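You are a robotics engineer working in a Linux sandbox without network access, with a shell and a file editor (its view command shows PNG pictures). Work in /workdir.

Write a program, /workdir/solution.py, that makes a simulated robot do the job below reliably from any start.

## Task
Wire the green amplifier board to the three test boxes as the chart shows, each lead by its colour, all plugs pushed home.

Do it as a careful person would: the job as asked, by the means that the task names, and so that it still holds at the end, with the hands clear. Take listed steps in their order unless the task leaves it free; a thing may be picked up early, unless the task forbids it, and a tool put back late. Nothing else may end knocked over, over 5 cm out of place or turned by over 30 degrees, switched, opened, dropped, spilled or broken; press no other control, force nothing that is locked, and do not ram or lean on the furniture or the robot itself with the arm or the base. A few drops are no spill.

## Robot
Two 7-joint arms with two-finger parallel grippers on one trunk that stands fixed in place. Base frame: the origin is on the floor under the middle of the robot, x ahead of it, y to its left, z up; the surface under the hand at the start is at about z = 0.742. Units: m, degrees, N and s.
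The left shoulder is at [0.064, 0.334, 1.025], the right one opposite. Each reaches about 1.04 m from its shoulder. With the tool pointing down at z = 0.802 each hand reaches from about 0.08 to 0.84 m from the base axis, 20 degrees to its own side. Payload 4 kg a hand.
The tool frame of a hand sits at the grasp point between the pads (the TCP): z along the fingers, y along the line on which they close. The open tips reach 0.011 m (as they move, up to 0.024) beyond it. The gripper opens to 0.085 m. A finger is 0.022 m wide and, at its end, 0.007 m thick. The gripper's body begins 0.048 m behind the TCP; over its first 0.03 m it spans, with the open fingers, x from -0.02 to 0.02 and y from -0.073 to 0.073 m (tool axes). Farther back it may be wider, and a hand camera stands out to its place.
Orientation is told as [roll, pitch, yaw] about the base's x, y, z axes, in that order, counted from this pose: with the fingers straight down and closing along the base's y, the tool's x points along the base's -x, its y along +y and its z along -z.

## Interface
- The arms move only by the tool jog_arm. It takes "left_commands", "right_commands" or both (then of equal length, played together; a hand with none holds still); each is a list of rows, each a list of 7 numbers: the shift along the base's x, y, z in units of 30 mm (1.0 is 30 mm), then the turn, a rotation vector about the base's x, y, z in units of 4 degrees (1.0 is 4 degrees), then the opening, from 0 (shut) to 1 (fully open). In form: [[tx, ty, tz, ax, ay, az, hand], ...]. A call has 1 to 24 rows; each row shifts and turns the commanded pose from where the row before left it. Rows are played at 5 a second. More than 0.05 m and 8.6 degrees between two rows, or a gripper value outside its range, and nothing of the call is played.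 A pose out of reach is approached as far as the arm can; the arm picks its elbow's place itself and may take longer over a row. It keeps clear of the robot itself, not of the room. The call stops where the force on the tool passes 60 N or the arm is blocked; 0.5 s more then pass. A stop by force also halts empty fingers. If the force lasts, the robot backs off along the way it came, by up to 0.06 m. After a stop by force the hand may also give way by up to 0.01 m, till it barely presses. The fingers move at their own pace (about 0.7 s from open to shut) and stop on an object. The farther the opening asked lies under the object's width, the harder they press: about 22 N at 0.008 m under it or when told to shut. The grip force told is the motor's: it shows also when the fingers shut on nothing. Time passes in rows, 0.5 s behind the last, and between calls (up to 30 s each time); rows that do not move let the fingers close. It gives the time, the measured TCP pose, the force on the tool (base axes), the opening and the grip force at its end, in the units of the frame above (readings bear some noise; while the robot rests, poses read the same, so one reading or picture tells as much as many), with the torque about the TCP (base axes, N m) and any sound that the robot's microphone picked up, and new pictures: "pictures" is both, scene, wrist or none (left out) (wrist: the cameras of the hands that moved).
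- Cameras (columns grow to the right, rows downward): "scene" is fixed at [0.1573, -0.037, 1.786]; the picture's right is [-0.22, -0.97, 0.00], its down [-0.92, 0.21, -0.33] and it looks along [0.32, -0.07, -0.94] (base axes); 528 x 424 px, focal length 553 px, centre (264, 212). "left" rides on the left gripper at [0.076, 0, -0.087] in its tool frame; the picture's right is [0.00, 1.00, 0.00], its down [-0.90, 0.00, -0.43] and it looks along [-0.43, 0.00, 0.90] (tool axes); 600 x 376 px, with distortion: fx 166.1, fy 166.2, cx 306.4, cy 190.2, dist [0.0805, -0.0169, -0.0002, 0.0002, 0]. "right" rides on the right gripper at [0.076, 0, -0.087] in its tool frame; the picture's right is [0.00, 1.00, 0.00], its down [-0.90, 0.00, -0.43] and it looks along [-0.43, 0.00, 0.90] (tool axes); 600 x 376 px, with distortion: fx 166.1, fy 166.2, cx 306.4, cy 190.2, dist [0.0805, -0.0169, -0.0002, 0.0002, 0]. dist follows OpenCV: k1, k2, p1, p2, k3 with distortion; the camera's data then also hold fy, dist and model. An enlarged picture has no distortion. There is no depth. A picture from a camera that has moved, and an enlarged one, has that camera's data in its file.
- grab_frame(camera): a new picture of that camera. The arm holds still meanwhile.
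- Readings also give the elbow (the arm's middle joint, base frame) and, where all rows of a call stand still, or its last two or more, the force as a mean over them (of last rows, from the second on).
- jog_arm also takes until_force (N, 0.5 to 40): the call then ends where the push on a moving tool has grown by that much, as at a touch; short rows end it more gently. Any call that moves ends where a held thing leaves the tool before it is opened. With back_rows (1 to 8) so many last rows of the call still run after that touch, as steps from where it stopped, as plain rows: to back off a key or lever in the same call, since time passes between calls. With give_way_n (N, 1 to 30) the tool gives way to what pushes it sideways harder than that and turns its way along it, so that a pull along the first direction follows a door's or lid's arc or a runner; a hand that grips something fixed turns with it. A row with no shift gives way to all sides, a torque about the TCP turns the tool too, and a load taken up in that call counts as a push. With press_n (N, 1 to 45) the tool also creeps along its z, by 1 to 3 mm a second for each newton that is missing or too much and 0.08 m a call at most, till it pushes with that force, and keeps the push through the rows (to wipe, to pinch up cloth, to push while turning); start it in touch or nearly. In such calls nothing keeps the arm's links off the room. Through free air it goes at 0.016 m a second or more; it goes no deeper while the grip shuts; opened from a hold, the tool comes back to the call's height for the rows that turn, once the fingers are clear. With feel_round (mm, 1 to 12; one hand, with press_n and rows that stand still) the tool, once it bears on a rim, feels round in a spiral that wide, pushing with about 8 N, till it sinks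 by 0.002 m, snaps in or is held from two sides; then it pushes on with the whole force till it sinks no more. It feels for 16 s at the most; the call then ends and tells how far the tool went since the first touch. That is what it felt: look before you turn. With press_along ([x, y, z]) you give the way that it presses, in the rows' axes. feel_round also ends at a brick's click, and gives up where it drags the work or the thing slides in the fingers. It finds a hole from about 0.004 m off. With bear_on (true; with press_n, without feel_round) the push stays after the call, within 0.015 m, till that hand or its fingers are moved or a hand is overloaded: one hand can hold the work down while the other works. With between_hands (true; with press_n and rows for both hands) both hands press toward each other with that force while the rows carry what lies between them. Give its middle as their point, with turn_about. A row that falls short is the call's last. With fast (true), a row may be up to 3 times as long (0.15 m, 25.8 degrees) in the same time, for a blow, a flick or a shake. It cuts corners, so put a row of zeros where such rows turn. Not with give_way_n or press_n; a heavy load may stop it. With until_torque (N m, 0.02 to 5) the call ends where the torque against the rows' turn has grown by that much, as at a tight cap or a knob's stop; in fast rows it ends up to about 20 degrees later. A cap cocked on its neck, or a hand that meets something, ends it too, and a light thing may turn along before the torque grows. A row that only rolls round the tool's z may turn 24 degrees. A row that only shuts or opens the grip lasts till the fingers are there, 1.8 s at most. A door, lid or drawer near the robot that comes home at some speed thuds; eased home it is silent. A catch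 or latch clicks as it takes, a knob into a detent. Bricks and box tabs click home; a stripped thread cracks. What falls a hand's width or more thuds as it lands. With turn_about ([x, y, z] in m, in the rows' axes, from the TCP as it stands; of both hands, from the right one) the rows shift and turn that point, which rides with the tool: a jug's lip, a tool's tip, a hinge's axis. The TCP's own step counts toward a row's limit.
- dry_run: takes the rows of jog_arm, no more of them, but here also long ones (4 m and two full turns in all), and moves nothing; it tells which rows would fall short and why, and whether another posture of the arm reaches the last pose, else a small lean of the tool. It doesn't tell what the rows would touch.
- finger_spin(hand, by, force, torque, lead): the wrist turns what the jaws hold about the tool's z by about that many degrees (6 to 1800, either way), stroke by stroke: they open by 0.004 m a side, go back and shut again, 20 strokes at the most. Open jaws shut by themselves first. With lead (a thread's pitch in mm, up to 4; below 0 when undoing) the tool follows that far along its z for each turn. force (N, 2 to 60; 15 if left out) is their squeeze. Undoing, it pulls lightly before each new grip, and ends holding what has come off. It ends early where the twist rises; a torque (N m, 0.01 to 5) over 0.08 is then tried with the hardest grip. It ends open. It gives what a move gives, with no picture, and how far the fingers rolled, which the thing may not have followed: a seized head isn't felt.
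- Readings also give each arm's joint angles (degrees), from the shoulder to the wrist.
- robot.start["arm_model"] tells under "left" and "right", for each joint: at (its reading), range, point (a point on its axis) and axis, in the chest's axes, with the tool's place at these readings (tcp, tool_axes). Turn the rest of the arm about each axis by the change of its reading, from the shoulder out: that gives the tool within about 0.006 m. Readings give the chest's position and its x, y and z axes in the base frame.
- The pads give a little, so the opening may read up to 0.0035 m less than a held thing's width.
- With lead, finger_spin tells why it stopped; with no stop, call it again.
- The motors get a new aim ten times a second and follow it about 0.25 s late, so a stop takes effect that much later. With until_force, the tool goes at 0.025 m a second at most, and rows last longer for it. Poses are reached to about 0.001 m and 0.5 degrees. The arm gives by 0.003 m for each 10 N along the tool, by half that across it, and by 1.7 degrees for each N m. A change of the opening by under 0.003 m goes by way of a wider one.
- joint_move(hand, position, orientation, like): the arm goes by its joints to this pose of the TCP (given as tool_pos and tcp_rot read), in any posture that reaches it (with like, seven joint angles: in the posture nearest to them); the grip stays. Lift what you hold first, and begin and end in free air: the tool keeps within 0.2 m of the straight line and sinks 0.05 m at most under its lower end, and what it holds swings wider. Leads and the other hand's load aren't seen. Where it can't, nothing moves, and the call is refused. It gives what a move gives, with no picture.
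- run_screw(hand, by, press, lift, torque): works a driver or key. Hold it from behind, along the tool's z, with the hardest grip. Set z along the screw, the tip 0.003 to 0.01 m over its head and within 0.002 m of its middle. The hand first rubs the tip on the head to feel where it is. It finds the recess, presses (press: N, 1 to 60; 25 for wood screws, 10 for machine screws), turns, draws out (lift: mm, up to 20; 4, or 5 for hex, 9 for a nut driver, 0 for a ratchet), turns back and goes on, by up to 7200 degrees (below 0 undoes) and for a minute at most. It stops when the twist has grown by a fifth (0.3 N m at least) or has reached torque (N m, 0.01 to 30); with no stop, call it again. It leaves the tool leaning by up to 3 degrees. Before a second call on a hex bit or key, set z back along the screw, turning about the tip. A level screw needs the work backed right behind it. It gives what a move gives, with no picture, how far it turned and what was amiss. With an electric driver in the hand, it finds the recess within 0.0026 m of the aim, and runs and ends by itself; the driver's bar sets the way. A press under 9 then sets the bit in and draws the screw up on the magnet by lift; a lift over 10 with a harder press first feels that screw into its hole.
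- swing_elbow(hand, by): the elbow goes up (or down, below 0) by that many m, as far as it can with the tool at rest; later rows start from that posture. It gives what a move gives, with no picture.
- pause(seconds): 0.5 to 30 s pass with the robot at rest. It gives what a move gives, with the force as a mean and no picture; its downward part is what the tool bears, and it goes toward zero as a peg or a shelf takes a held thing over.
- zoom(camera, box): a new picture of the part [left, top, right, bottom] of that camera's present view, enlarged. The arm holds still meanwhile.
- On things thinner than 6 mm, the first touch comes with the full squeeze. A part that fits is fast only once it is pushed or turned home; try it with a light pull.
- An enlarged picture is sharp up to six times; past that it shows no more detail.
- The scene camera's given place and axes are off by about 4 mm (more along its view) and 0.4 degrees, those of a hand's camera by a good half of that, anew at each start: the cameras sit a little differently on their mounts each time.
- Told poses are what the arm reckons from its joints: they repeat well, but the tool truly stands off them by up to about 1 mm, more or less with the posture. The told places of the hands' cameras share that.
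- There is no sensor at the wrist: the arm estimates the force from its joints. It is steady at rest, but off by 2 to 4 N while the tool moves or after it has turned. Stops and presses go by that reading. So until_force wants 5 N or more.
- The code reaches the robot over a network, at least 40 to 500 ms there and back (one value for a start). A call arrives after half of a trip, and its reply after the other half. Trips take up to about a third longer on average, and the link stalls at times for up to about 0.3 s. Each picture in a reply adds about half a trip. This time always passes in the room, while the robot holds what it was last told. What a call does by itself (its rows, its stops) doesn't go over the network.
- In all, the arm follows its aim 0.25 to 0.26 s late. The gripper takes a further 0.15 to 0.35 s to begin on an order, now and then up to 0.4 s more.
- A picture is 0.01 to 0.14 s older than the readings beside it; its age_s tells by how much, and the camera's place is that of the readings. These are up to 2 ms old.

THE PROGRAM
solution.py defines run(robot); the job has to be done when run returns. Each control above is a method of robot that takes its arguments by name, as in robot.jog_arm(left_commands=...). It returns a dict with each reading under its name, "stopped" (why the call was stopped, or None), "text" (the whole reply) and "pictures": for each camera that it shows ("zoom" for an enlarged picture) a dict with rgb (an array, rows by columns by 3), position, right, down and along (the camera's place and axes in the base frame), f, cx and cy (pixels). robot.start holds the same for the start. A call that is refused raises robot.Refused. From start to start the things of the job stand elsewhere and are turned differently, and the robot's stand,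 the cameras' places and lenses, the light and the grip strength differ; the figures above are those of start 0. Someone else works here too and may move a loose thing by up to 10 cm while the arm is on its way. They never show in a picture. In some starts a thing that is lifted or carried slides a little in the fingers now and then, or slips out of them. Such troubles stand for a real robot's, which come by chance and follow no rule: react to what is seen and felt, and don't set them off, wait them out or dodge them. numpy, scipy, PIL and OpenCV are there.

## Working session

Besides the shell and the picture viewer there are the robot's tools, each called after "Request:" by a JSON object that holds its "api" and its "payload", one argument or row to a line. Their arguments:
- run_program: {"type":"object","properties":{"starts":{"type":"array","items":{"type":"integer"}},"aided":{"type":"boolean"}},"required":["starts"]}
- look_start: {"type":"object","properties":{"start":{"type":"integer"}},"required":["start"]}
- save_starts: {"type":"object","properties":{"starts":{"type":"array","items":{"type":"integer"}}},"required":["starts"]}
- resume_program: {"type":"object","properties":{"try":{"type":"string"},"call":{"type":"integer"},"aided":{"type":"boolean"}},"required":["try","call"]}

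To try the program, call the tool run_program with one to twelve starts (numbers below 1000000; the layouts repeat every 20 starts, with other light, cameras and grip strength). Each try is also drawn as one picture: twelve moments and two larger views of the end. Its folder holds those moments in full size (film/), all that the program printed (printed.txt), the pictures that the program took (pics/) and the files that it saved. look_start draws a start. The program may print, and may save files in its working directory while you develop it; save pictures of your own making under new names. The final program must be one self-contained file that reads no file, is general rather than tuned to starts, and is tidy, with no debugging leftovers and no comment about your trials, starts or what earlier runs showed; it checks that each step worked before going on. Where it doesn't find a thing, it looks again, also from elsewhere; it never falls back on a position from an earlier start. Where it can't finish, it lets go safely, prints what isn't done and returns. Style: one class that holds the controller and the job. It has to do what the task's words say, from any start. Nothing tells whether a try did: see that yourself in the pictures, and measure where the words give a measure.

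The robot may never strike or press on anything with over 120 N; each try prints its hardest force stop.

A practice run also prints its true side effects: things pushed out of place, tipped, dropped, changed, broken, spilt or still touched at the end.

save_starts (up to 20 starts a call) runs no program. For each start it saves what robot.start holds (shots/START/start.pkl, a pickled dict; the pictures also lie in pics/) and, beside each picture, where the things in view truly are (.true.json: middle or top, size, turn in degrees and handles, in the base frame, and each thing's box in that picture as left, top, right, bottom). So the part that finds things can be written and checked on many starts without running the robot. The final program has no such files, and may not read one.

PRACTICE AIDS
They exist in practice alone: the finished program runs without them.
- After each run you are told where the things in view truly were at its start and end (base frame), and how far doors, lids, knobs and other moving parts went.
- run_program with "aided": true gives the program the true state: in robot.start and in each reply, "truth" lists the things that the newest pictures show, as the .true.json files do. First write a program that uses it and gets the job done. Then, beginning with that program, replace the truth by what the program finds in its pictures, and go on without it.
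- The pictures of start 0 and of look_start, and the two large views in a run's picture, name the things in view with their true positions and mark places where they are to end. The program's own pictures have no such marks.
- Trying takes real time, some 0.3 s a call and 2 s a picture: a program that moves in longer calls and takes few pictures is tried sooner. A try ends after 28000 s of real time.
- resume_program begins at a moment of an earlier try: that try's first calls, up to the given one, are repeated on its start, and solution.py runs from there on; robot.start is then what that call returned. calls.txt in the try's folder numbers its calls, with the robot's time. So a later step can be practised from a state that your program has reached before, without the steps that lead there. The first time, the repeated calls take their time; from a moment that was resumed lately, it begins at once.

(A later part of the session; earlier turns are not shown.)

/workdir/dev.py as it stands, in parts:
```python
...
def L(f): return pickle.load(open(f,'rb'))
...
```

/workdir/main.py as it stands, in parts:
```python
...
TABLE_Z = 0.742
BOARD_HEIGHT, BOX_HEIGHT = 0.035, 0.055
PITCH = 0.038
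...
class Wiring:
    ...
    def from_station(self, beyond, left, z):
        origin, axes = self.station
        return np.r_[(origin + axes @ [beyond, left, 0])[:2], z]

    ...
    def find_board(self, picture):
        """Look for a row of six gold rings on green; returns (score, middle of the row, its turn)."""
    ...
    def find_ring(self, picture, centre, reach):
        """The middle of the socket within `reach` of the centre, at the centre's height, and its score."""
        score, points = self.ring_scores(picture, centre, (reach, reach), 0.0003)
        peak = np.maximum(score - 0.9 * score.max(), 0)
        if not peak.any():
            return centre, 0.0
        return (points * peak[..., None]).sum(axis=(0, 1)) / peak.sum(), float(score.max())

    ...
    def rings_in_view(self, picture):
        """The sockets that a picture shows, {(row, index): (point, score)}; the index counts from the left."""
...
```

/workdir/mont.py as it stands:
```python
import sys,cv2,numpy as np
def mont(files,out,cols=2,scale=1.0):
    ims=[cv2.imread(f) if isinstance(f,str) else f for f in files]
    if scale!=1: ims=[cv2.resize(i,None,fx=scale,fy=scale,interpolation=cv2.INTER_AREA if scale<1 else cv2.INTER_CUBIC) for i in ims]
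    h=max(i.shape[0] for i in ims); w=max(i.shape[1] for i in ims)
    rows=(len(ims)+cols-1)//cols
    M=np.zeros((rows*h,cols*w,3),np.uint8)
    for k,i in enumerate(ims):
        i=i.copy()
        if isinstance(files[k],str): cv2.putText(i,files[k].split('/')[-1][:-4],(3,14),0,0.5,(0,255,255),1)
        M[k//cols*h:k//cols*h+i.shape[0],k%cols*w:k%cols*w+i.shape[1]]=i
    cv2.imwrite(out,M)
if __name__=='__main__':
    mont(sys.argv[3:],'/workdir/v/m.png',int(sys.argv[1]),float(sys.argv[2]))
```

```bash
cd /workdir; cat src/40_survey.py src/90_job.py
```

```text
    # ------------------------------------------------------------------ finding the sockets

    def find_board(self, picture):
        """Look for a row of six gold rings on green; returns (score, middle of the row, its turn)."""
        cell = 0.002
        points = self.grid((0.52, -0.08, TABLE_Z + BOARD_HEIGHT), 0.25, 0.36, cell)
        top, inside = self.sample(picture, points)
        red, green = np.log(top[..., 0] + 8), np.log(top[..., 1] + 8)
        disc = cv2.getStructuringElement(cv2.MORPH_ELLIPSE, (7, 7)).astype(np.float32)
        around = cv2.getStructuringElement(cv2.MORPH_ELLIPSE, (17, 17)).astype(np.float32)
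        around[2:15, 2:15] *= 1 - cv2.getStructuringElement(cv2.MORPH_ELLIPSE, (13, 13))
        brighter = cv2.filter2D(red, -1, disc / disc.sum()) - cv2.filter2D(red, -1, around / around.sum())
        greener = cv2.filter2D(green - red, -1, around / around.sum())
        ring = np.clip(np.minimum(brighter, greener), 0, 0.6) * inside
        best = (0.0, None, 0.0)
        for turn in np.radians(np.arange(-20, 20.1, 1.0)):
            way = np.array([np.cos(turn), -np.sin(turn)]) * PITCH / cell
            row = sum(cv2.warpAffine(ring, np.c_[np.eye(2), (i - 2.5) * way], ring.shape[::-1]) for i in range(6)) / 6
            peak = np.unravel_index(row.argmax(), row.shape)
            if row[peak] > best[0]:
                best = (row[peak], points[peak], turn)
        return best

    def ring_scores(self, picture, centre, reach, cell):
        """How well each point of a level patch fits the middle of a socket's ring and hole."""
        margin = round(0.011 / cell)
        points = self.grid(centre, reach[0] + margin * cell, reach[1] + margin * cell, cell)
        top, inside = self.sample(picture, points)
        top = cv2.GaussianBlur(np.sqrt(top), (0, 0), 0.0003 / cell)
        gx, gy = cv2.Sobel(top, cv2.CV_32F, 0, 1), cv2.Sobel(top, cv2.CV_32F, 1, 0)
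        along, across = (gx * gx - gy * gy).sum(axis=2), 2 * (gx * gy).sum(axis=2)
        strength = (gx * gx + gy * gy).sum(axis=2) + (0.002 * 8 / 0.0003 * cell * 2) ** 2 * 150
        x, y = self.grid((0, 0, 0), margin * cell, margin * cell, cell).transpose(2, 0, 1)[:2]
        radius, angle = np.hypot(x, y), np.arctan2(y, x)
        ring = 0.0085 if centre[2] < TABLE_Z + (BOARD_HEIGHT + BOX_HEIGHT) / 2 else 0.0080
        outer, inner = np.exp(-((radius - ring) / 0.0007) ** 2), np.exp(-((radius - 0.0025) / 0.0007) ** 2)
        weight = 0.6 * outer / outer.sum() + 0.4 * inner / inner.sum()
        score = (cv2.filter2D(along / strength * inside, -1, weight * np.cos(2 * angle))
                 + cv2.filter2D(across / strength * inside, -1, weight * np.sin(2 * angle)))
        return score[margin:-margin, margin:-margin], points[margin:-margin, margin:-margin]

    def find_ring(self, picture, centre, reach):
        """The middle of the socket within `reach` of the centre, at the centre's height, and its score."""
        score, points = self.ring_scores(picture, centre, (reach, reach), 0.0003)
        peak = np.maximum(score - 0.9 * score.max(), 0)
        if not peak.any():
            return centre, 0.0
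        return (points * peak[..., None]).sum(axis=(0, 1)) / peak.sum(), float(score.max())

    def locate_station(self):
        """Find the board and with it the frame of the work place."""
        for x, y in ((0.52, -0.05), (0.45, 0.1), (0.5, -0.15), (0.6, 0.0)):
            if not self.travel("left", (x, y, 1.0), self.attitude(0, 12)):
                continue
            score, middle, turn = self.find_board(self.look("left", np.array([x + 0.03, y - 0.05, 0.78]), (0.17, 0.2, 0)))
            if score > 0.35:
                self.station = (middle, Rotation.from_euler("z", turn).as_matrix())
                self.wall_y = middle[1] - 0.403
                return True
        return False

    def rings_in_view(self, picture):
        """The sockets that a picture shows, {(row, index): (point, score)}; the index counts from the left."""
        seen = {}
        for i in range(6):
            guess = self.from_station(0, (2.5 - i) * PITCH, TABLE_Z + BOARD_HEIGHT)
            seen["board", i] = self.find_ring(picture, guess, 0.012)
        for box in range(3):
            guess = self.from_station(0.072, (1 - box) * 0.095, TABLE_Z + BOX_HEIGHT)
            cell = 0.0006
            score, points = self.ring_scores(picture, guess, (0.03, 0.025 + PITCH / 2), cell)
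            pair = cv2.dilate(score, np.ones((7, 3)))
            half = round(PITCH / 2 / cell)
            pair = pair[:, 2 * half:] + pair[:, :-2 * half]
            middle = points[:, half:-half][np.unravel_index(pair.argmax(), pair.shape)]
            for side in range(2):
                seen["box", 2 * box + side] = self.find_ring(picture, middle + (0, (0.5 - side) * PITCH, 0), 0.006)
        return {name: point for name, (point, score) in seen.items() if score > 0.55}

    def survey(self):
        """Measure the twelve sockets from several sides, and with them how the hands' cameras sit on their mounts."""
        middle = self.from_station(0.035, 0, TABLE_Z + 0.045)
        sights = []
        for hand in HANDS:
            self.park(OTHER[hand])
            for roll, lean, ahead, height in ((33, LEAN, 0.0, 0.14), (33, 0, 0.03, 0.17), (115, 0, 0.05, 0.17),
                                              (200, 0, 0.04, 0.15), (60, 20, 0.01, 0.19)):
                axes = self.attitude(self.azimuth(hand, middle) + roll, lean)
                if self.travel(hand, middle + height * UP - ahead * self.unit(axes[:, 0] * (1, 1, 0)), axes):
                    picture = self.look(hand, middle, (0.05, 0.135, 0))
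                    sights += [(hand, picture, *ring) for ring in self.rings_in_view(picture).items()]
        names = sorted({sight[2] for sight in sights})
        if len(names) < 12:
            return False
        first = np.array([np.median([sight[3] for sight in sights if sight[2] == name], axis=0) for name in names])
        leeway = np.tile([0.0025] * 3 + [0.004] * 3, 2)

        def places(values):
            return first + np.c_[values[14:].reshape(12, 2), np.repeat(values[12:14], 6)]

        def misfits(values):
            points, errors = places(values), [values[:12] / leeway, values[12:14] / 0.001]
            for hand, picture, name, point in sights:
                view = self.remounted(picture, values[6 * HANDS.index(hand):][:6])
                pixels = self.project(view, points[names.index(name)]) - self.project(picture, point)
                errors.append(pixels * np.linalg.norm(point - picture["position"]) / picture["f"] / 0.0012)
            return np.concatenate(errors)

        values = least_squares(misfits, np.zeros(38), loss="soft_l1", x_scale=0.001, max_nfev=15).x
        self.note("calibration", values[:14] * 1000, len(sights), np.percentile(np.abs(misfits(values)[14:]) * 1.2, [50, 90, 100]))
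        for hand, error in zip(HANDS, values[:12].reshape(2, 6)):
            self.mount[hand] = self.mount[hand] + error
        self.sockets = dict(zip(names, places(values)))
        return True

    # ------------------------------------------------------------------ the job

    def next_step(self, colour, first, second, failures):
        """Do what the lead needs next. Returns the step and whether it worked."""
        holders = [hand for hand in HANDS if self.holds[hand]]
        poor = [hand for grip in ("across", "askew") for hand in HANDS if self.holds[hand] == grip]
        if first in self.filled:
            hand = PLUGGING_HAND[second[0]]
            if self.holds[hand] == "upright":
                return "second", self.plug_in(hand, colour, second, failures["second"])
            self.grip(hand, 0.03)
            return "unplug", first[0] == "board" and self.unplug(OTHER[hand], colour, first)
        if not holders:
            return "pick", self.pick(colour)
        if len(holders) == 1:
            if failures["take"] % 3 == 2:
                self.lay_down(holders[0])
                return "take", False
            return "take", self.take_hanging(OTHER[holders[0]], colour, failures["take"])
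        if poor:
            return "let go", self.let_hang(poor[0])
        return "first", self.plug_in(PLUGGING_HAND[first[0]], colour, first, failures["first"])

    def wire(self, colour, board, box):
        """Bring one lead into its two sockets. Returns whether both plugs are home."""
        # The board comes first, as a plug can be drawn from it again. But between sockets that lie straight behind
        # each other the slack cable would then droop onto the box's socket; down to the board's it doesn't reach.
        first, second = (box, board) if board[1] == box[1] else (board, box)
        failures = Counter()
        self.tried_grips = []
        for _ in range(40):
            step, worked = self.next_step(colour, first, second, failures)
            self.note("STEP", colour, step, worked, self.holds)
            if second in self.filled:
                return self.filled[board] and self.filled[box]
            if not worked:
                failures[step] += 1
                self.overview = []
                for hand in HANDS:
                    if not self.holds[hand]:
                        self.park(hand)
                if failures[step] >= 7:
                    break
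        self.let_go(first in self.filled)
        return False

    def let_go(self, plugged):
        """Put down what the hands hold."""
        if all(self.holds.values()):
            self.side_by_side("right")
            self.grip("right", 0.05)
        for hand in HANDS:
            if self.holds[hand] and not plugged:
                self.lay_down(hand)
            self.grip(hand, 0.05)
            self.park(hand)

    def work(self):
        position, axes = self.pose("right")
        self.travel("right", (position[0], max(position[1], -0.3), 1.12), axes)
        self.park("right")
        if not (self.locate_station() and self.survey()):
            undone = ["all leads: the sockets were not found"]
        elif not (leads := self.read_chart()):
            undone = ["all leads: the chart could not be read"]
        else:
            # From left to right; but a lead that spans the others' sockets would sag onto them, so it comes last.
            leads.sort(key=lambda lead: (abs(lead[1] - lead[2]) > 2, lead[2]))
            undone = [f"the {colour} lead" for colour, board, box in leads
                      if not self.wire(colour, ("board", board), ("box", box))]
        for hand in HANDS:
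            self.park(hand)
        print("Not done: " + ", ".join(undone) if undone else "All six leads are plugged in.")


def run(robot):
    Wiring(robot).work()
```

```bash
cd /workdir; cut -c1-220 runs/025_start48/log.txt | head -80; ls runs/025_start48 runs/025_start48/pics | head -80
```

```text
  [1] t1.3 jog_arm r [0.2751, -0.2993, 1.1199] [-0.2, 0.1, -0.1] F [0.8, -0.4, 0.2] gap 0.0853 q [-80, -29, -46, 103, -21, 98, -145] 
  [2] t5.5 joint_move r [0.4403, -0.3101, 1.1699] [0.3, -15.0, 35.8] F [2.0, 1.1, 0.0] gap 0.0853 q [-16, 1, -10, 85, -10, 83, -139] 
  [3] t7.0 jog_arm l [0.5196, -0.0499, 1.0011] [-0.2, -11.9, 0.1] F [1.7, 0.2, 0.3] gap 0.0853 q [39, 35, -8, 67, 14, 70, 130] 
  [4] pic p001__locate_station left
  [5] t9.3 jog_arm r [0.4397, -0.4517, 1.1702] [-0.2, -15.1, 16.1] F [1.2, 0.1, -0.5] gap 0.0853 q [-25, 3, 0, 83, -10, 83, -138] 
  [6] t11.2 jog_arm l [0.4877, -0.2084, 0.9267] [0.1, -35.0, -18.9] F [-0.1, 0.3, 0.1] gap 0.0853 q [62, 41, 2, 80, 37, 38, 112] 
  [7] pic p002__survey left
  [8] t15.2 jog_arm l [0.5085, -0.163, 0.9567] [0.1, -0.4, 62.9] F [2.5, 0.4, 0.7] gap 0.0853 q [48, 57, 0, 30, 0, 93, 69] 
  [9] pic p003__survey left
  [10] t19.0 jog_arm l [0.4533, -0.1863, 0.9369] [-0.1, 0.4, 148.1] F [5.9, -1.5, 2.0] gap 0.0853 q [58, 53, 15, 44, -12, 84, -15] 
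  [11] pic p004__survey left
  [12] t24.5 jog_arm l [0.4975, -0.2072, 0.977] [0.1, -20.0, 7.9] F [2.1, 0.2, 0.7] gap 0.0853 q [60, 52, 3, 41, 16, 79, 112] 
  [13] pic p005__survey left
  [14] t30.3 jog_arm l [0.4597, 0.3793, 1.0994] [-0.2, -15.0, 39.4] F [2.4, -0.3, 0.9] gap 0.0853 q [18, 3, 19, 95, 8, 70, 140] 
  [15] t33.2 jog_arm r [0.487, -0.2082, 0.927] [0.2, -34.8, 48.5] F [2.7, 2.0, 1.3] gap 0.0853 q [-23, 18, -26, 125, -52, 22, -85] 
  [16] pic p006__survey right
  [17] t35.8 jog_arm r [0.5068, -0.1853, 0.9576] [-0.1, -0.4, 48.7] F [2.3, 2.9, -0.6] gap 0.0853 q [25, 26, 11, 90, -6, 64, -144] 
  [18] pic p007__survey right
  [19] t39.5 jog_arm r [0.4541, -0.1699, 0.9577] [-0.1, 0.4, 130.9] F [7.1, 2.4, -1.4] gap 0.0853 q [17, 21, -7, 98, 3, 61, -74] 
  [20] pic p008__survey right
  [21] t43.3 jog_arm r [0.4543, -0.2301, 0.9366] [0.3, -0.2, -144.3] F [7.4, 4.4, -0.4] gap 0.0853 q [-5, 23, -26, 103, 12, 58, 10] 
  [22] pic p009__survey right
  [23] t48.8 jog_arm r [0.4902, -0.199, 0.9761] [-0.1, -19.9, 75.9] F [5.2, 2.9, 0.6] gap 0.0853 q [4, 18, 0, 102, -23, 56, -96] 
  [24] pic p010__survey right
  [25] t52.2 jog_arm r [0.4397, -0.451, 1.1701] [0.2, -15.2, 15.6] F [1.8, 0.1, 0.4] gap 0.0853 q [-8, 2, 19, 83, -11, 83, -137] 
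runs/025_start48:
calls.txt
film
film.png
log.txt
p001__locate_station.pkl
p001__locate_station.png
p002__survey.pkl
p002__survey.png
p003__survey.pkl
p003__survey.png
p004__survey.pkl
p004__survey.png
p005__survey.pkl
p005__survey.png
p006__survey.pkl
p006__survey.png
p007__survey.pkl
p007__survey.png
p008__survey.pkl
p008__survey.png
p009__survey.pkl
p009__survey.png
p010__survey.pkl
p010__survey.png
pics
printed.txt
solution.py
start.pk
state0001.pk
state0002.pk
state0003.pk
state0004.pk
state0005.pk
state0006.pk
state0007.pk
state0008.pk
state0009.pk
state0010.pk
state0011.pk
state0012.pk
state0013.pk
state0014.pk
state0015.pk
state0016.pk
state0017.pk
state0018.pk
state0019.pk
state0020.pk
state0021.pk
state0022.pk
state0023.pk
state0024.pk
state0025.pk

runs/025_start48/pics:
000_left.json
000_left.png
000_right.json
000_right.png
000_scene.json
000_scene.png
005_zoom.json
005_zoom.png
009_zoom.json
009_zoom.png
011_zoom.json
011_zoom.png
014_zoom.json
014_zoom.png
017_zoom.json
017_zoom.png
021_zoom.json
021_zoom.png
024_zoom.json
024_zoom.png
026_zoom.json
026_zoom.png
029_zoom.json
029_zoom.png
```

```bash
cd /workdir; cat src/10_head.py src/30_camera.py src/80_plug.py
```

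```text
from collections import Counter, namedtuple
from itertools import cycle, islice, product

import cv2
import numpy as np
from scipy.optimize import least_squares, linear_sum_assignment
from scipy.spatial.transform import Rotation

HANDS = ("left", "right")
OTHER = {"left": "right", "right": "left"}
UP = np.array([0.0, 0.0, 1.0])
FINGERS_DOWN = np.diag([-1.0, 1.0, -1.0])

# Sizes of the things, m.
TABLE_Z = 0.742
BOARD_HEIGHT, BOX_HEIGHT = 0.035, 0.055
PITCH = 0.038
PIN, BODY, TAIL = 0.017, 0.030, 0.010
PIN_RADIUS, BODY_RADIUS, CABLE_RADIUS = 0.002, 0.00595, 0.0016
PIN_GRIP = -0.0285  # from a plug's middle to where the fingers hold only its pin

# The leads' colours, and how bright their lines on the chart are against its paper (red, green, blue).
COLOURS = ("red", "yellow", "black", "green", "blue", "white")
CHART_INKS = np.array([(0.91, 0.3, 0.29), (0.99, 0.85, 0.28), (0.26, 0.27, 0.28),
                       (0.26, 0.62, 0.37), (0.24, 0.41, 0.8), (1.0, 1.0, 1.0)])

# How the hands lean while they hold a plug upright, degrees.
LEAN = 35.0
SIDE = {"left": 1.0, "right": -1.0}
PLUGGING_HAND = {"board": "left", "box": "right"}

# A plug as it is seen: how well it fits, the middle of its body, and its axis from the pin to the cable.
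Plug = namedtuple("Plug", "score middle way")


class Wiring:
    def __init__(self, robot):
        self.robot = robot
        self.start = robot.start
        self.state = dict(robot.start)
        self.random = np.random.default_rng(0)
        self.opening = {hand: min(1.0, self.gap(hand) / 0.085) for hand in HANDS}
        self.chain = {hand: self.read_chain(hand) for hand in HANDS}
        self.mount = {hand: np.zeros(6) for hand in HANDS}  # how far each camera sits off its told place
        self.cast = {hand: self.colour_cast(self.start["pictures"][hand]) for hand in HANDS}
        self.station = None  # middle and axes of the board's row of sockets
        self.wall_y = -0.47
        self.sockets = {}
        self.filled = {}  # for each socket that holds a plug, whether that is fully home
        self.overview = []
        self.tried_grips = []
        self.holds = {hand: None for hand in HANDS}  # None, "across", "askew" or "upright"
        self.in_hand = {}  # the held plug's middle and axis in the tool frame
        self.roll = 0.0  # how far the hand that plugs in is turned to the left of its easy heading
        self.snapped = False

    # ------------------------------------------------------------------ cameras

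    @staticmethod
    def project(picture, points):
        """Pixels of base-frame points."""
        offset = np.asarray(points) - picture["position"]
        depth = np.maximum(offset @ picture["along"], 1e-3)
        x, y = offset @ picture["right"] / depth, offset @ picture["down"] / depth
        if picture.get("dist") is not None:
            square = np.minimum(x * x + y * y, 4.0)
            scale = 1 + picture["dist"][0] * square + picture["dist"][1] * square ** 2
            x, y = x * scale, y * scale
        return np.stack([x * picture["f"] + picture["cx"], y * picture["f"] + picture["cy"]], axis=-1)

    def sample(self, picture, points, image=None):
        """What the picture shows at base-frame points (rows x columns x 3), and where it shows anything."""
        pixels = self.project(picture, points).astype(np.float32)
        height, width = picture["rgb"].shape[:2]
        inside = ((pixels >= 0) & (pixels <= (width - 1, height - 1))).all(axis=-1)
        image = picture["rgb"].astype(np.float32) if image is None else image
        return cv2.remap(image, pixels[..., 0], pixels[..., 1], cv2.INTER_LINEAR, None, cv2.BORDER_REPLICATE), inside

    @staticmethod
    def colour_cast(picture):
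        """The logarithmic tint of camera and light, from a wide picture; most of the room is grey."""
        tones = np.log(picture["rgb"].reshape(-1, 3).astype(np.float32) + 6)
        return np.median(tones - tones[:, 1:2], axis=0)

    def camera(self, hand):
        """The hand camera's data at the hand's present pose."""
        first = self.start["pictures"][hand]
        turn = Rotation.from_euler("xyz", self.start[hand + "_tcp_rot"], degrees=True)
        position, axes = self.pose(hand)
        turn = axes @ (turn.as_matrix() @ FINGERS_DOWN).T
        view = dict(first, position=position + turn @ (first["position"] - self.start[hand + "_tool_pos"]))
        view.update({name: turn @ first[name] for name in ("right", "down", "along")})
        return view

    @staticmethod
    def remounted(picture, error):
        """The picture with its camera shifted and turned by `error`, given in the camera's axes."""
        axes = np.array([picture["right"], picture["down"], picture["along"]]).T
        right, down, along = (axes @ cv2.Rodrigues(error[3:])[0]).T
        return dict(picture, position=picture["position"] + axes @ error[:3], right=right, down=down, along=along)

    def look(self, hand, centre, reach):
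        """An enlarged picture of the space within `reach` (m, along x, y, z) of the centre."""
        corners = centre + np.array(np.meshgrid(*[[-1, 1]] * 3)).reshape(3, -1).T * reach
        view = self.camera(hand)
        pixels = self.project(view, corners)
        size = np.array(view["rgb"].shape[1::-1])
        low, high = np.clip(pixels.min(axis=0), 0, size), np.clip(pixels.max(axis=0), 0, size)
        half = size * np.clip(((high - low) / size).max(), 1 / 6, 0.75) / 2
        middle = np.clip((low + high) / 2, half, size - half)
        box = [int(round(value)) for value in (*(middle - half), *(middle + half))]
        picture = self.call("zoom", camera=hand, box=box)["pictures"]["zoom"]
        return dict(self.remounted(picture, self.mount[hand]), cast=self.cast[hand])

    @staticmethod
    def grid(centre, half_x, half_y, cell):
        """Points of a level plane round the centre; rows run along x, columns along y."""
        xs = np.arange(-round(half_x / cell), round(half_x / cell) + 1) * cell
        ys = np.arange(-round(half_y / cell), round(half_y / cell) + 1) * cell
        x, y = np.meshgrid(xs, ys, indexing="ij")
        return np.asarray(centre) + np.stack([x, y, 0 * x], axis=-1)

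    def to_station(self, points):
        """Base-frame points as (beyond the board's row of sockets, left of its middle)."""
        origin, axes = self.station
        return (np.asarray(points) - origin) @ axes[:, :2]

    def from_station(self, beyond, left, z):
        origin, axes = self.station
        return np.r_[(origin + axes @ [beyond, left, 0])[:2], z]

    # ------------------------------------------------------------------ plugging in

    def tip(self, hand):
        """Where the tip of the held plug's pin is."""
        middle, way = self.in_hand[hand]
        position, axes = self.pose(hand)
        return position + axes @ (middle - (BODY / 2 + PIN) * way)

    def plugging_pose(self, hand, tip):
        """The pose in which the held plug stands upright with its tip at this place."""
        middle, way = self.in_hand[hand]
        axes = self.easy(hand, tip, LEAN, self.roll)
        axes = self.aligning(axes @ way, UP) @ axes
        return tip - axes @ (middle - (BODY / 2 + PIN) * way), axes

    def choose_roll(self, hand, name, attempt):
        """Turned to the left, the hand throws the slack cable away from a box's socket; but it needs room on its right."""
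        roomy = name[0] == "box" and name[1] > 0 and all(row != "box" or index < name[1] for row, index in self.filled)
        for less in (0, 7, 14, 21, 28, 35):
            self.roll = ((35, 15, 45) if roomy else (0, -10, 10))[attempt % 3] - less
            position, axes = self.plugging_pose(hand, self.sockets[name])
            postures = self.postures(hand, position - 0.05 * axes[:, 2], axes)
            if not roomy or postures and self.clearance(hand, postures[0]) > 0.012:
                return

    def bring_tip(self, hand, socket, offset, step):
        """Stand the held plug upright with its tip near a socket; the other hand follows if it holds the lead."""
        goals = {hand: self.plugging_pose(hand, socket + offset)}
        if self.holds[OTHER[hand]]:
            position = socket + ((0.08, -0.15, 0.14) if hand == "left" else (-0.07, 0.14, 0.15))
            goals[OTHER[hand]] = (position, self.carrying(OTHER[hand], position))
        return self.carry(goals, step)

    @staticmethod
    def meet(sights):
        """The point nearest to the rays (eye, point)."""
        across = [np.eye(3) - np.outer(point - eye, point - eye) / np.sum((point - eye) ** 2) for eye, point in sights]
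        return np.linalg.solve(sum(across), sum(a @ eye for a, (eye, _) in zip(across, sights)))

    def sight_socket(self, picture, socket, reach):
        """The ray (eye, point) on which a picture shows the socket, in a list that is empty if it is hidden, and its score."""
        ring, score = self.find_ring(picture, socket, reach)
        self.note("ring", (ring - socket) * 1000, score)
        seen = score > 0.55 or score > 0.25 and np.linalg.norm(ring - socket) < 0.002
        return [(picture["position"], ring)] * int(seen), score

    def find_pushed(self, hand, name):
        """Look for the empty sockets of a board or box that may have been pushed; move its sockets if all of those are seen."""
        row = [other for other in self.sockets if other[0] == name[0] and (name[0] == "board" or other[1] // 2 == name[1] // 2)]
        empty = np.array([self.sockets[other] for other in row if other not in self.filled])
        centre, cell = empty.mean(axis=0), 0.0006
        reach = np.abs(empty - centre).max(axis=0)[:2] + 0.045
        score, points = self.ring_scores(self.look(hand, centre, (*reach, 0)), centre, reach, cell)
        score = cv2.dilate(score, np.ones((7, 7))) + 0.2 * cv2.blur(score, (7, 7))
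        distance = np.linalg.norm(points - centre, axis=2)
        fits = []
        for angle in np.radians(np.arange(-20, 21)):
            turn = Rotation.from_euler("z", angle)
            worst = np.min([cv2.warpAffine(score, np.c_[np.eye(2), -offset[1::-1] / cell], score.shape[::-1])
                            for offset in turn.apply(empty - centre)], axis=0) - 2 * distance - 0.2 * abs(angle)
            fits.append((worst.max(), points[np.unravel_index(worst.argmax(), worst.shape)], turn))
        fit, middle, turn = max(fits, key=lambda fit: fit[0])
        self.note("pushed", float(fit), middle - centre, turn.as_rotvec(degrees=True))
        if fit > 0.7:
            self.sockets.update({other: middle + turn.apply(self.sockets[other] - centre) for other in row})

    def aim(self, hand, colour, name):
        """Bring the held plug over a socket, measuring both anew. Returns the socket's place, or None, and how bare it is."""
        side, bare = self.easy(hand, self.sockets[name], LEAN, self.roll)[:, 1], 0.0
        for ahead, aside in ((0.04, 0), (0.01, 0.03), (0.02, -0.03), (0.04, 0)):
            socket = self.sockets[name]
            if not self.bring_tip(hand, socket, ahead * np.cross(side, UP) + aside * side + 0.085 * UP, 0.025):
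                return None, bare
            high, bare = self.sight_socket(self.look(hand, socket, (0.028, 0.028, 0)), socket, 0.008)
            if high:
                socket = high[0][1]
                break
            self.find_pushed(hand, name)
        # Over the board the plug comes in low from the near side, and pushes back the cables that hang there.
        route = [(0, 0.06)] if name[0] == "box" else [(-0.03, 0.06), (-0.03, 0.007), (0.018, 0.007)]
        for beyond, height in route + [(0, 0.01)]:
            if not self.bring_tip(hand, socket, self.station[1] @ (beyond, 0, height), 0.02 if height > 0.05 else 0.012):
                return None, bare
        picture = self.look(hand, socket + 0.03 * UP, (0.01, 0.01, 0.036))
        low, score = self.sight_socket(picture, socket, 0.006)
        if low:
            socket = self.meet(high + low) if high else low[0][1]
        self.sockets[name] = np.r_[socket[:2], self.sockets[name][2]]
        return socket if self.check_grip(hand, colour, picture) else None, max(bare, score)

    def brush_cables_off(self, hand, socket):
        """Draw the pin just over the panel, past the socket and out to four sides, so that no cable stays under the rim."""
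        self.shift(hand, socket + (0.009, 0, 0.005) - self.tip(hand))
        self.shift(hand, -0.008 * UP, step=0.001, until_force=5)
        touched = self.tip(hand)[2]
        centre = np.r_[socket[:2], touched - 2 * CABLE_RADIUS * (touched > socket[2] + 0.0024) + 0.0008]
        self.shift(hand, 0.015 * UP)
        for way in np.array([(1, 1, 0), (-1, -1, 0), (-1, 1, 0), (1, -1, 0)]) / np.sqrt(2):
            stroke = centre + 0.0045 * np.cross(UP, way) + np.outer(np.linspace(-0.01, 0.027, 9), way)
            places = [self.tip(hand), stroke[0] + 0.018 * UP, stroke[0] + 0.006 * UP, stroke[0], *stroke,
                      stroke[-1] + 0.018 * UP]
            self.steps(hand, np.diff(places, axis=0))
        self.shift(hand, socket + 0.018 * UP - self.tip(hand), step=0.015)
        self.shift(hand, -0.008 * UP)

    def enter(self, hand, colour, socket):
        """Lower the pin into the socket's mouth. A small miss along the line of sight can't be seen, so it is felt for."""
        ahead = self.unit(self.pose(hand)[1][:, 2] * (1, 1, 0))
        for nudge in (0, 0.002, -0.002, 0.004, -0.004):
            if not self.bring_tip(hand, socket, nudge * ahead + 0.005 * UP, 0.005):
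                return False
            self.shift(hand, (socket + nudge * ahead - self.tip(hand)) * (1, 1, 0) - 0.012 * UP, step=0.002, until_force=9)
            self.note("depth", (socket - self.tip(hand))[2])
            if not self.holds[hand] or (socket - self.tip(hand))[2] > 0.0026:
                return bool(self.holds[hand])
            self.shift(hand, 0.012 * UP, step=0.004)
            if not self.grip_is_fit(hand, colour, socket):
                return False
        return False

    def grip_is_fit(self, hand, colour, socket):
        """Whether the hand over a socket still holds its plug fit for plugging in."""
        return bool(self.holds[hand]) and self.check_grip(hand, colour, self.look(hand, socket + 0.03 * UP, (0.01, 0.01, 0.036)))

    def stands_proud(self, hand, colour, socket):
        """How far the held plug in a socket is from home, as the hand's camera sees it, and how well it is seen."""
        picture = self.look(hand, socket + 0.022 * UP, (0.012, 0.012, 0.03))
        side = self.unit(np.cross(UP, socket - picture["position"]))
        plug = max((self.fit_plug([picture], colour, Plug(0, socket + (BODY / 2 + proud) * UP, UP),
                                  [0.002 * UP, 0.0007 * side], [0.02 * side], True)
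                    for proud in (0, 0.004, 0.008)), key=lambda fit: fit.score)
        self.note("stands", plug.score, plug.middle - socket - BODY / 2 * UP)
        return plug.middle[2] - BODY / 2 - socket[2], plug.score

    def press_home(self, hand, colour, socket, insist):
        """Push the entered plug till it snaps in. Returns whether it is then fully home."""
        self.steps(hand, np.zeros((10, 3)), press_n=21, press_along=[0, 0, -1])
        depth = (socket - self.tip(hand))[2]
        self.note("pressed", 21, depth, self.snapped)
        smoothly = self.snapped and depth > PIN - 0.0005
        # A plug that stops just short of home mostly stands on a cable, which a harder push would pinch.
        if not self.snapped and (depth < 0.01 or insist):
            self.steps(hand, np.zeros((10, 3)), press_n=27, press_along=[0, 0, -1])
            self.note("pressed", 27, (socket - self.tip(hand))[2], self.snapped)
        for _ in range(3):
            if self.force(hand)[2] > 6:
                self.steps(hand, [0.0004 * self.force(hand)[2] * UP])
        proud, score = self.stands_proud(hand, colour, socket)
        if score < (0.33 if smoothly else 0.26):
            return self.snapped
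        return self.snapped and proud < 0.0013

    def plug_in(self, hand, colour, name, attempt):
        """Push the held plug home in a socket and let go. Returns whether it is in; if not, it is drawn out."""
        self.choose_roll(hand, name, attempt)
        self.note("roll", self.roll)
        self.snapped = False
        socket, bare = self.aim(hand, colour, name)
        if socket is not None and (bare < 0.7 or attempt > 0):
            self.brush_cables_off(hand, socket)
            socket = socket if self.grip_is_fit(hand, colour, socket) else None
        if socket is not None and self.enter(hand, colour, socket):
            home = self.press_home(hand, colour, socket, attempt > 1)
            # A plug that has snapped into a box would lift the box if it were drawn out.
            if home or self.snapped and (attempt > 4 or name[0] == "box"):
                self.filled[name] = home
                self.grip(hand, 0.024)
                self.shift(hand, -0.05 * self.pose(hand)[1][:, 2], step=0.015)
                self.park(hand)
                return True
        self.rise(hand, 0.125, step=0.005)
        return False

    def unplug(self, hand, colour, name):
        """Take a plug out of its socket again. Returns whether the hand has it."""
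        self.park(OTHER[hand])
        self.opening[hand] = 0.024 / 0.085
        plug = Plug(1.0, self.sockets[name] + BODY / 2 * UP, UP)
        axes = self.easy(hand, plug.middle, LEAN)
        goal = self.tcp_for(plug, axes)
        if not (self.travel(hand, goal - 0.14 * axes[:, 2], axes) and self.jog({hand: (goal - 0.04 * axes[:, 2], axes)}, 0.02)
                and self.jog({hand: (goal, axes)}, 0.005, until_force=8)):
            return False
        if not 0.0095 < self.grip(hand, 0) < 0.0135:
            self.grip(hand, 0.024)
            self.shift(hand, -0.05 * axes[:, 2], step=0.015)
            return False
        self.keep_grip(hand, plug)
        self.holds[hand] = "upright"
        self.shift(hand, 0.035 * UP, step=0.003)
        del self.filled[name]
        return True

    def note(self, *words):
        pass
```

```bash
cd /workdir; python3 mont.py 3 0.9 runs/025_start48/p00[1-9]*.png; cat dev.py | head -80
```

```text
import sys,pickle,time,os; sys.path.insert(0,'/workdir')
from main import *
np.set_printoptions(precision=4,suppress=True,linewidth=170)
import builtins
_log=None
def log(*a):
    global _log
    if _log is None: _log=open('log.txt','a') if '/runs/' in os.getcwd() or not os.getcwd().startswith('/workdir') else sys.stdout
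    builtins.print(*a,file=_log,flush=True)
class Dev(Wiring):
    verbose=True
    def __init__(s,robot): super().__init__(robot); s.n=0; s.tag=''; s.ncall=0
    def call(s,control,**a):
        r=super().call(control,**a)
        if str(r.get('stopped')).startswith('refused'): log('REFUSED',control,r['stopped']); return r
        s.ncall+=1
        if control in('zoom','grab_frame'):
            for k,p in r['pictures'].items():
                p=s.remounted(p,s.mount.get(a['camera'],np.zeros(6))); p['state']={k:v for k,v in s.state.items() if k not in('pictures','arm_model','text')}; p['cam']=a['camera']; p['cast']=s.cast.get(a['camera'],0)
                s.n+=1; name=f'p{s.n:03d}_{s.tag}'; p['call']=s.ncall
                pickle.dump(p,open(name+'.pkl','wb')); cv2.imwrite(name+'.png',p['rgb'][...,::-1])
                if s.verbose: log(f'  [{s.ncall}] pic',name,a['camera'])
        elif s.verbose or r['stopped']:
            hs=[h for h in HANDS if h+'_commands' in a or a.get('hand')==h]
            for h in hs: log(f'  [{s.ncall}] t{r["clock"]}',control,h[0],r[h+'_tool_pos'],r[h+'_tcp_rot'],'F',r[h+'_contact_force'],'gap',r[h+'_finger_gap'],'q',[round(x) for x in r[h+'_joint angles']],'STOP '+r['stopped'] if r['stopped'] else '')
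        return r
    def truth(s,name): return [t for t in s.state.get('truth',[]) if t['name']==name]
    def scene(s,c=None,rad=0.15,tag='scene'):
        s.tag=tag
        if c is None: return s.call('grab_frame',camera='scene')
        sc=s.start['pictures']['scene']; u=s.project(sc,c); h=rad*sc['f']/np.linalg.norm(c-sc['position'])
        return s.call('zoom',camera='scene',box=[int(max(0,u[0]-h*1.25)),int(max(0,u[1]-h)),int(min(528,u[0]+h*1.25)),int(min(424,u[1]+h))])
class Fake:
    class Refused(Exception): pass
    def __init__(s,n): s.start=pickle.load(open(f'/workdir/shots/{n}/start.pkl','rb'))
def L(f): return pickle.load(open(f,'rb'))
def up(p,k=1):
    return p
def draw(w,p,pl,im=None,c=(0,255,255),gripped=False):
    if im is None: im=np.ascontiguousarray(p['rgb'][...,::-1])
    side=w.unit(np.cross(pl.way,p['position']-pl.middle)); F=np.stack([pl.way,side,np.cross(side,pl.way)])
    for a,b in w.project(p,pl.middle+w.outline(gripped)@F): cv2.line(im,tuple((a*16).astype(int)),tuple((b*16).astype(int)),c,1,cv2.LINE_AA,4)
    return im
def fmt(x):
    if isinstance(x,Plug): return f'Plug({x.score:.2f},{np.round(x.middle,4)},{np.round(x.way,3)})'
    if isinstance(x,float): return f'{x:.4f}'
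    if isinstance(x,(list,tuple)): return '['+' '.join(fmt(y) for y in x)+']'
    return str(x)
class Run(Dev):
    colour=''
    def note(s,*a): log('NOTE',f'[{s.ncall}]',*[fmt(x) for x in a])
    def call(s,control,**a):
        r=super().call(control,**a)
        if r.get('heard'): log('   HEARD',r['heard'])
        s.dump()
        return r
    def look(s,hand,c,reach):
        s.tag=s.colour[:3]+'_'+sys._getframe(1).f_code.co_name; p=super().look(hand,c,reach)
        T=[t for t in s.truth(s.colour+' plug')]
        if T: log('      truth',[(t['centre'],t.get('tilt'),t.get('yaw')) for t in T])
        return p
    def wire(s,colour,*a):
        s.colour=colour; r=super().wire(colour,*a); print(colour,r,s.state['clock'],end='; '); return r
    def jog(s,goals,*a,**k):
        r=super().jog(goals,*a,**k)
        if not r and 'until_force' not in k and not s.state['stopped']: log('   SHORT',{h:goals[h][0]-s.pose(h)[0] for h in goals},[l for l in s.state['text'].split(chr(10)) if not l.startswith(('left_','right_','clock','chest'))])
        return r
    def dump(s):
        pickle.dump({k:v for k,v in s.__dict__.items() if k not in('robot','state','overview','start','chain')},open(f'state{s.ncall:04d}.pk','wb'))
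        if s.ncall==1: pickle.dump(s.start,open('start.pk','wb'))
def traced(name):
    def f(s,*a,**k):
        if name in('pick','take_hanging','let_hang','plug_in','unplug','lay_down'): log('>>',name,fmt([x for x in a if not isinstance(x,dict)]),f'[{s.ncall}]')
        t0=time.process_time(); r=getattr(Dev,name)(s,*a,**k); log('<<',name,fmt(r),f'cpu {time.process_time()-t0:.1f}'); return r
    setattr(Run,name,f)
for n in('pick','take_hanging','let_hang','plug_in','unplug','lay_down','find_hanging','spot_lead'): traced(n)

def resume(robot,name,call,cls=None):  # call: number of the state file
    import glob
    d='/workdir/runs/'+name; n=int(name.split('start')[1])
```

View /workdir/v/m.png

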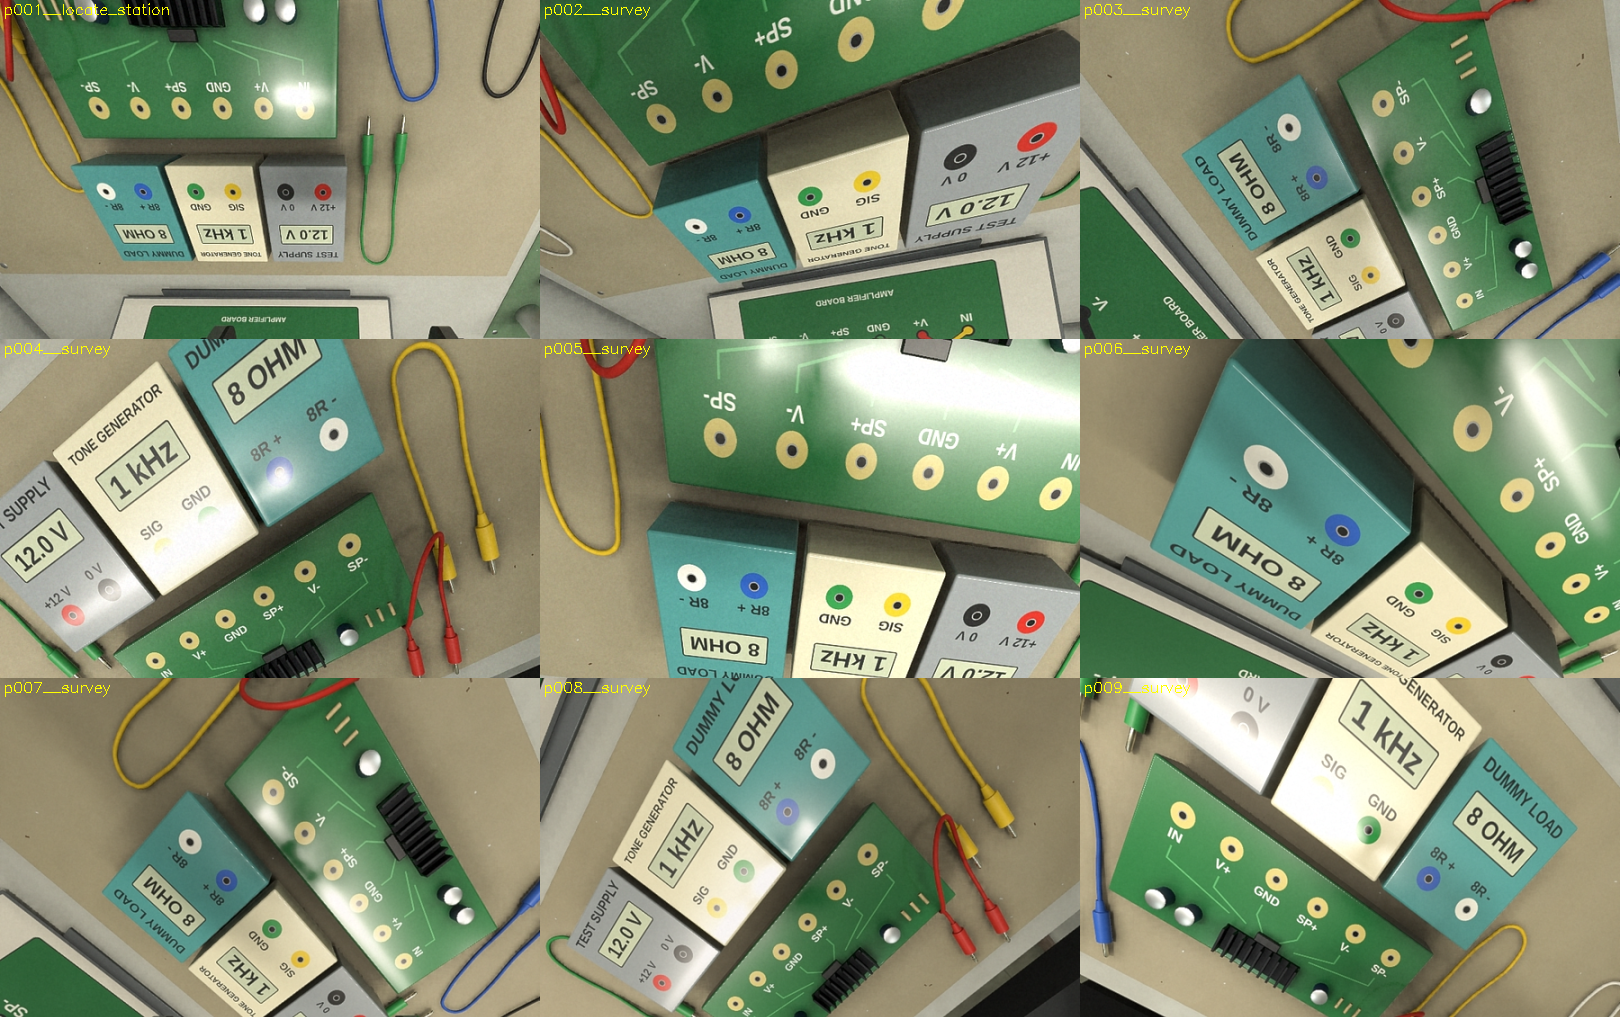

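```bash
cd /workdir; export OMP_NUM_THREADS=1; cat > t_loc.py <<'E'
from dev import *
import glob
d='runs/025_start48/'
class F:
    class Refused(Exception): pass
    start=L(d+'start.pk')
w=Wiring(F())
p=L(d+'p001__locate_station.pkl')
s,m,t=w.find_board(p); print(s,m,np.degrees(t))
w.station=(m,Rotation.from_euler('z',t).as_matrix())
for i in range(-1,7):
    g=w.from_station(0,(2.5-i)*PITCH,TABLE_Z+BOARD_HEIGHT); print(i,w.find_ring(p,g,0.012))
for f in sorted(glob.glob(d+'p0*pkl')): print(sorted(k[0][2]+str(k[1]) for k in w.rings_in_view(L(f))))
E
python3 t_loc.py; cat runs/025_start48/printed.txt | head -30; ls runs/*/p00*locate_station.pkl | wc -l
```

```text
0.42504692 [ 0.452 -0.208  0.777] 0.0
-1 (array([ 0.4492, -0.0747,  0.777 ]), 0.6380113363265991)
0 (array([ 0.4488, -0.1132,  0.777 ]), 0.950837254524231)
1 (array([ 0.4488, -0.1514,  0.777 ]), 0.975675106048584)
2 (array([ 0.4488, -0.1897,  0.777 ]), 0.9783933162689209)
3 (array([ 0.4488, -0.2279,  0.777 ]), 0.9807865619659424)
4 (array([ 0.4488, -0.266 ,  0.777 ]), 0.9796541929244995)
5 (array([ 0.4516, -0.2984,  0.777 ]), 0.19401992857456207)
6 (array([ 0.4465, -0.3393,  0.777 ]), 0.15925081074237823)
['a0', 'a1', 'a2', 'a3', 'a4', 'x1', 'x3', 'x4']
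['a0', 'a1', 'a2', 'a3', 'a4', 'x1', 'x3', 'x4']
['a0', 'a1', 'a2', 'a3', 'a4', 'x1', 'x2', 'x4']
['a0', 'a1', 'a2', 'a3', 'a4', 'x0', 'x4']
['a0', 'a1', 'a2', 'a3', 'a4', 'x1', 'x2', 'x4']
['a0', 'a1', 'a2', 'a3', 'x1', 'x2', 'x4']
['a0', 'a1', 'a2', 'a3', 'a4', 'x1', 'x2', 'x4']
['a0', 'a1', 'a2', 'a3', 'a4', 'x1', 'x3', 'x4']
['a0', 'a1', 'a2', 'a3', 'a4', 'x3', 'x4']
['a0', 'a1', 'a2', 'a3', 'a4', 'x1', 'x2', 'x4']
Not done: all leads: the sockets were not found
35
```

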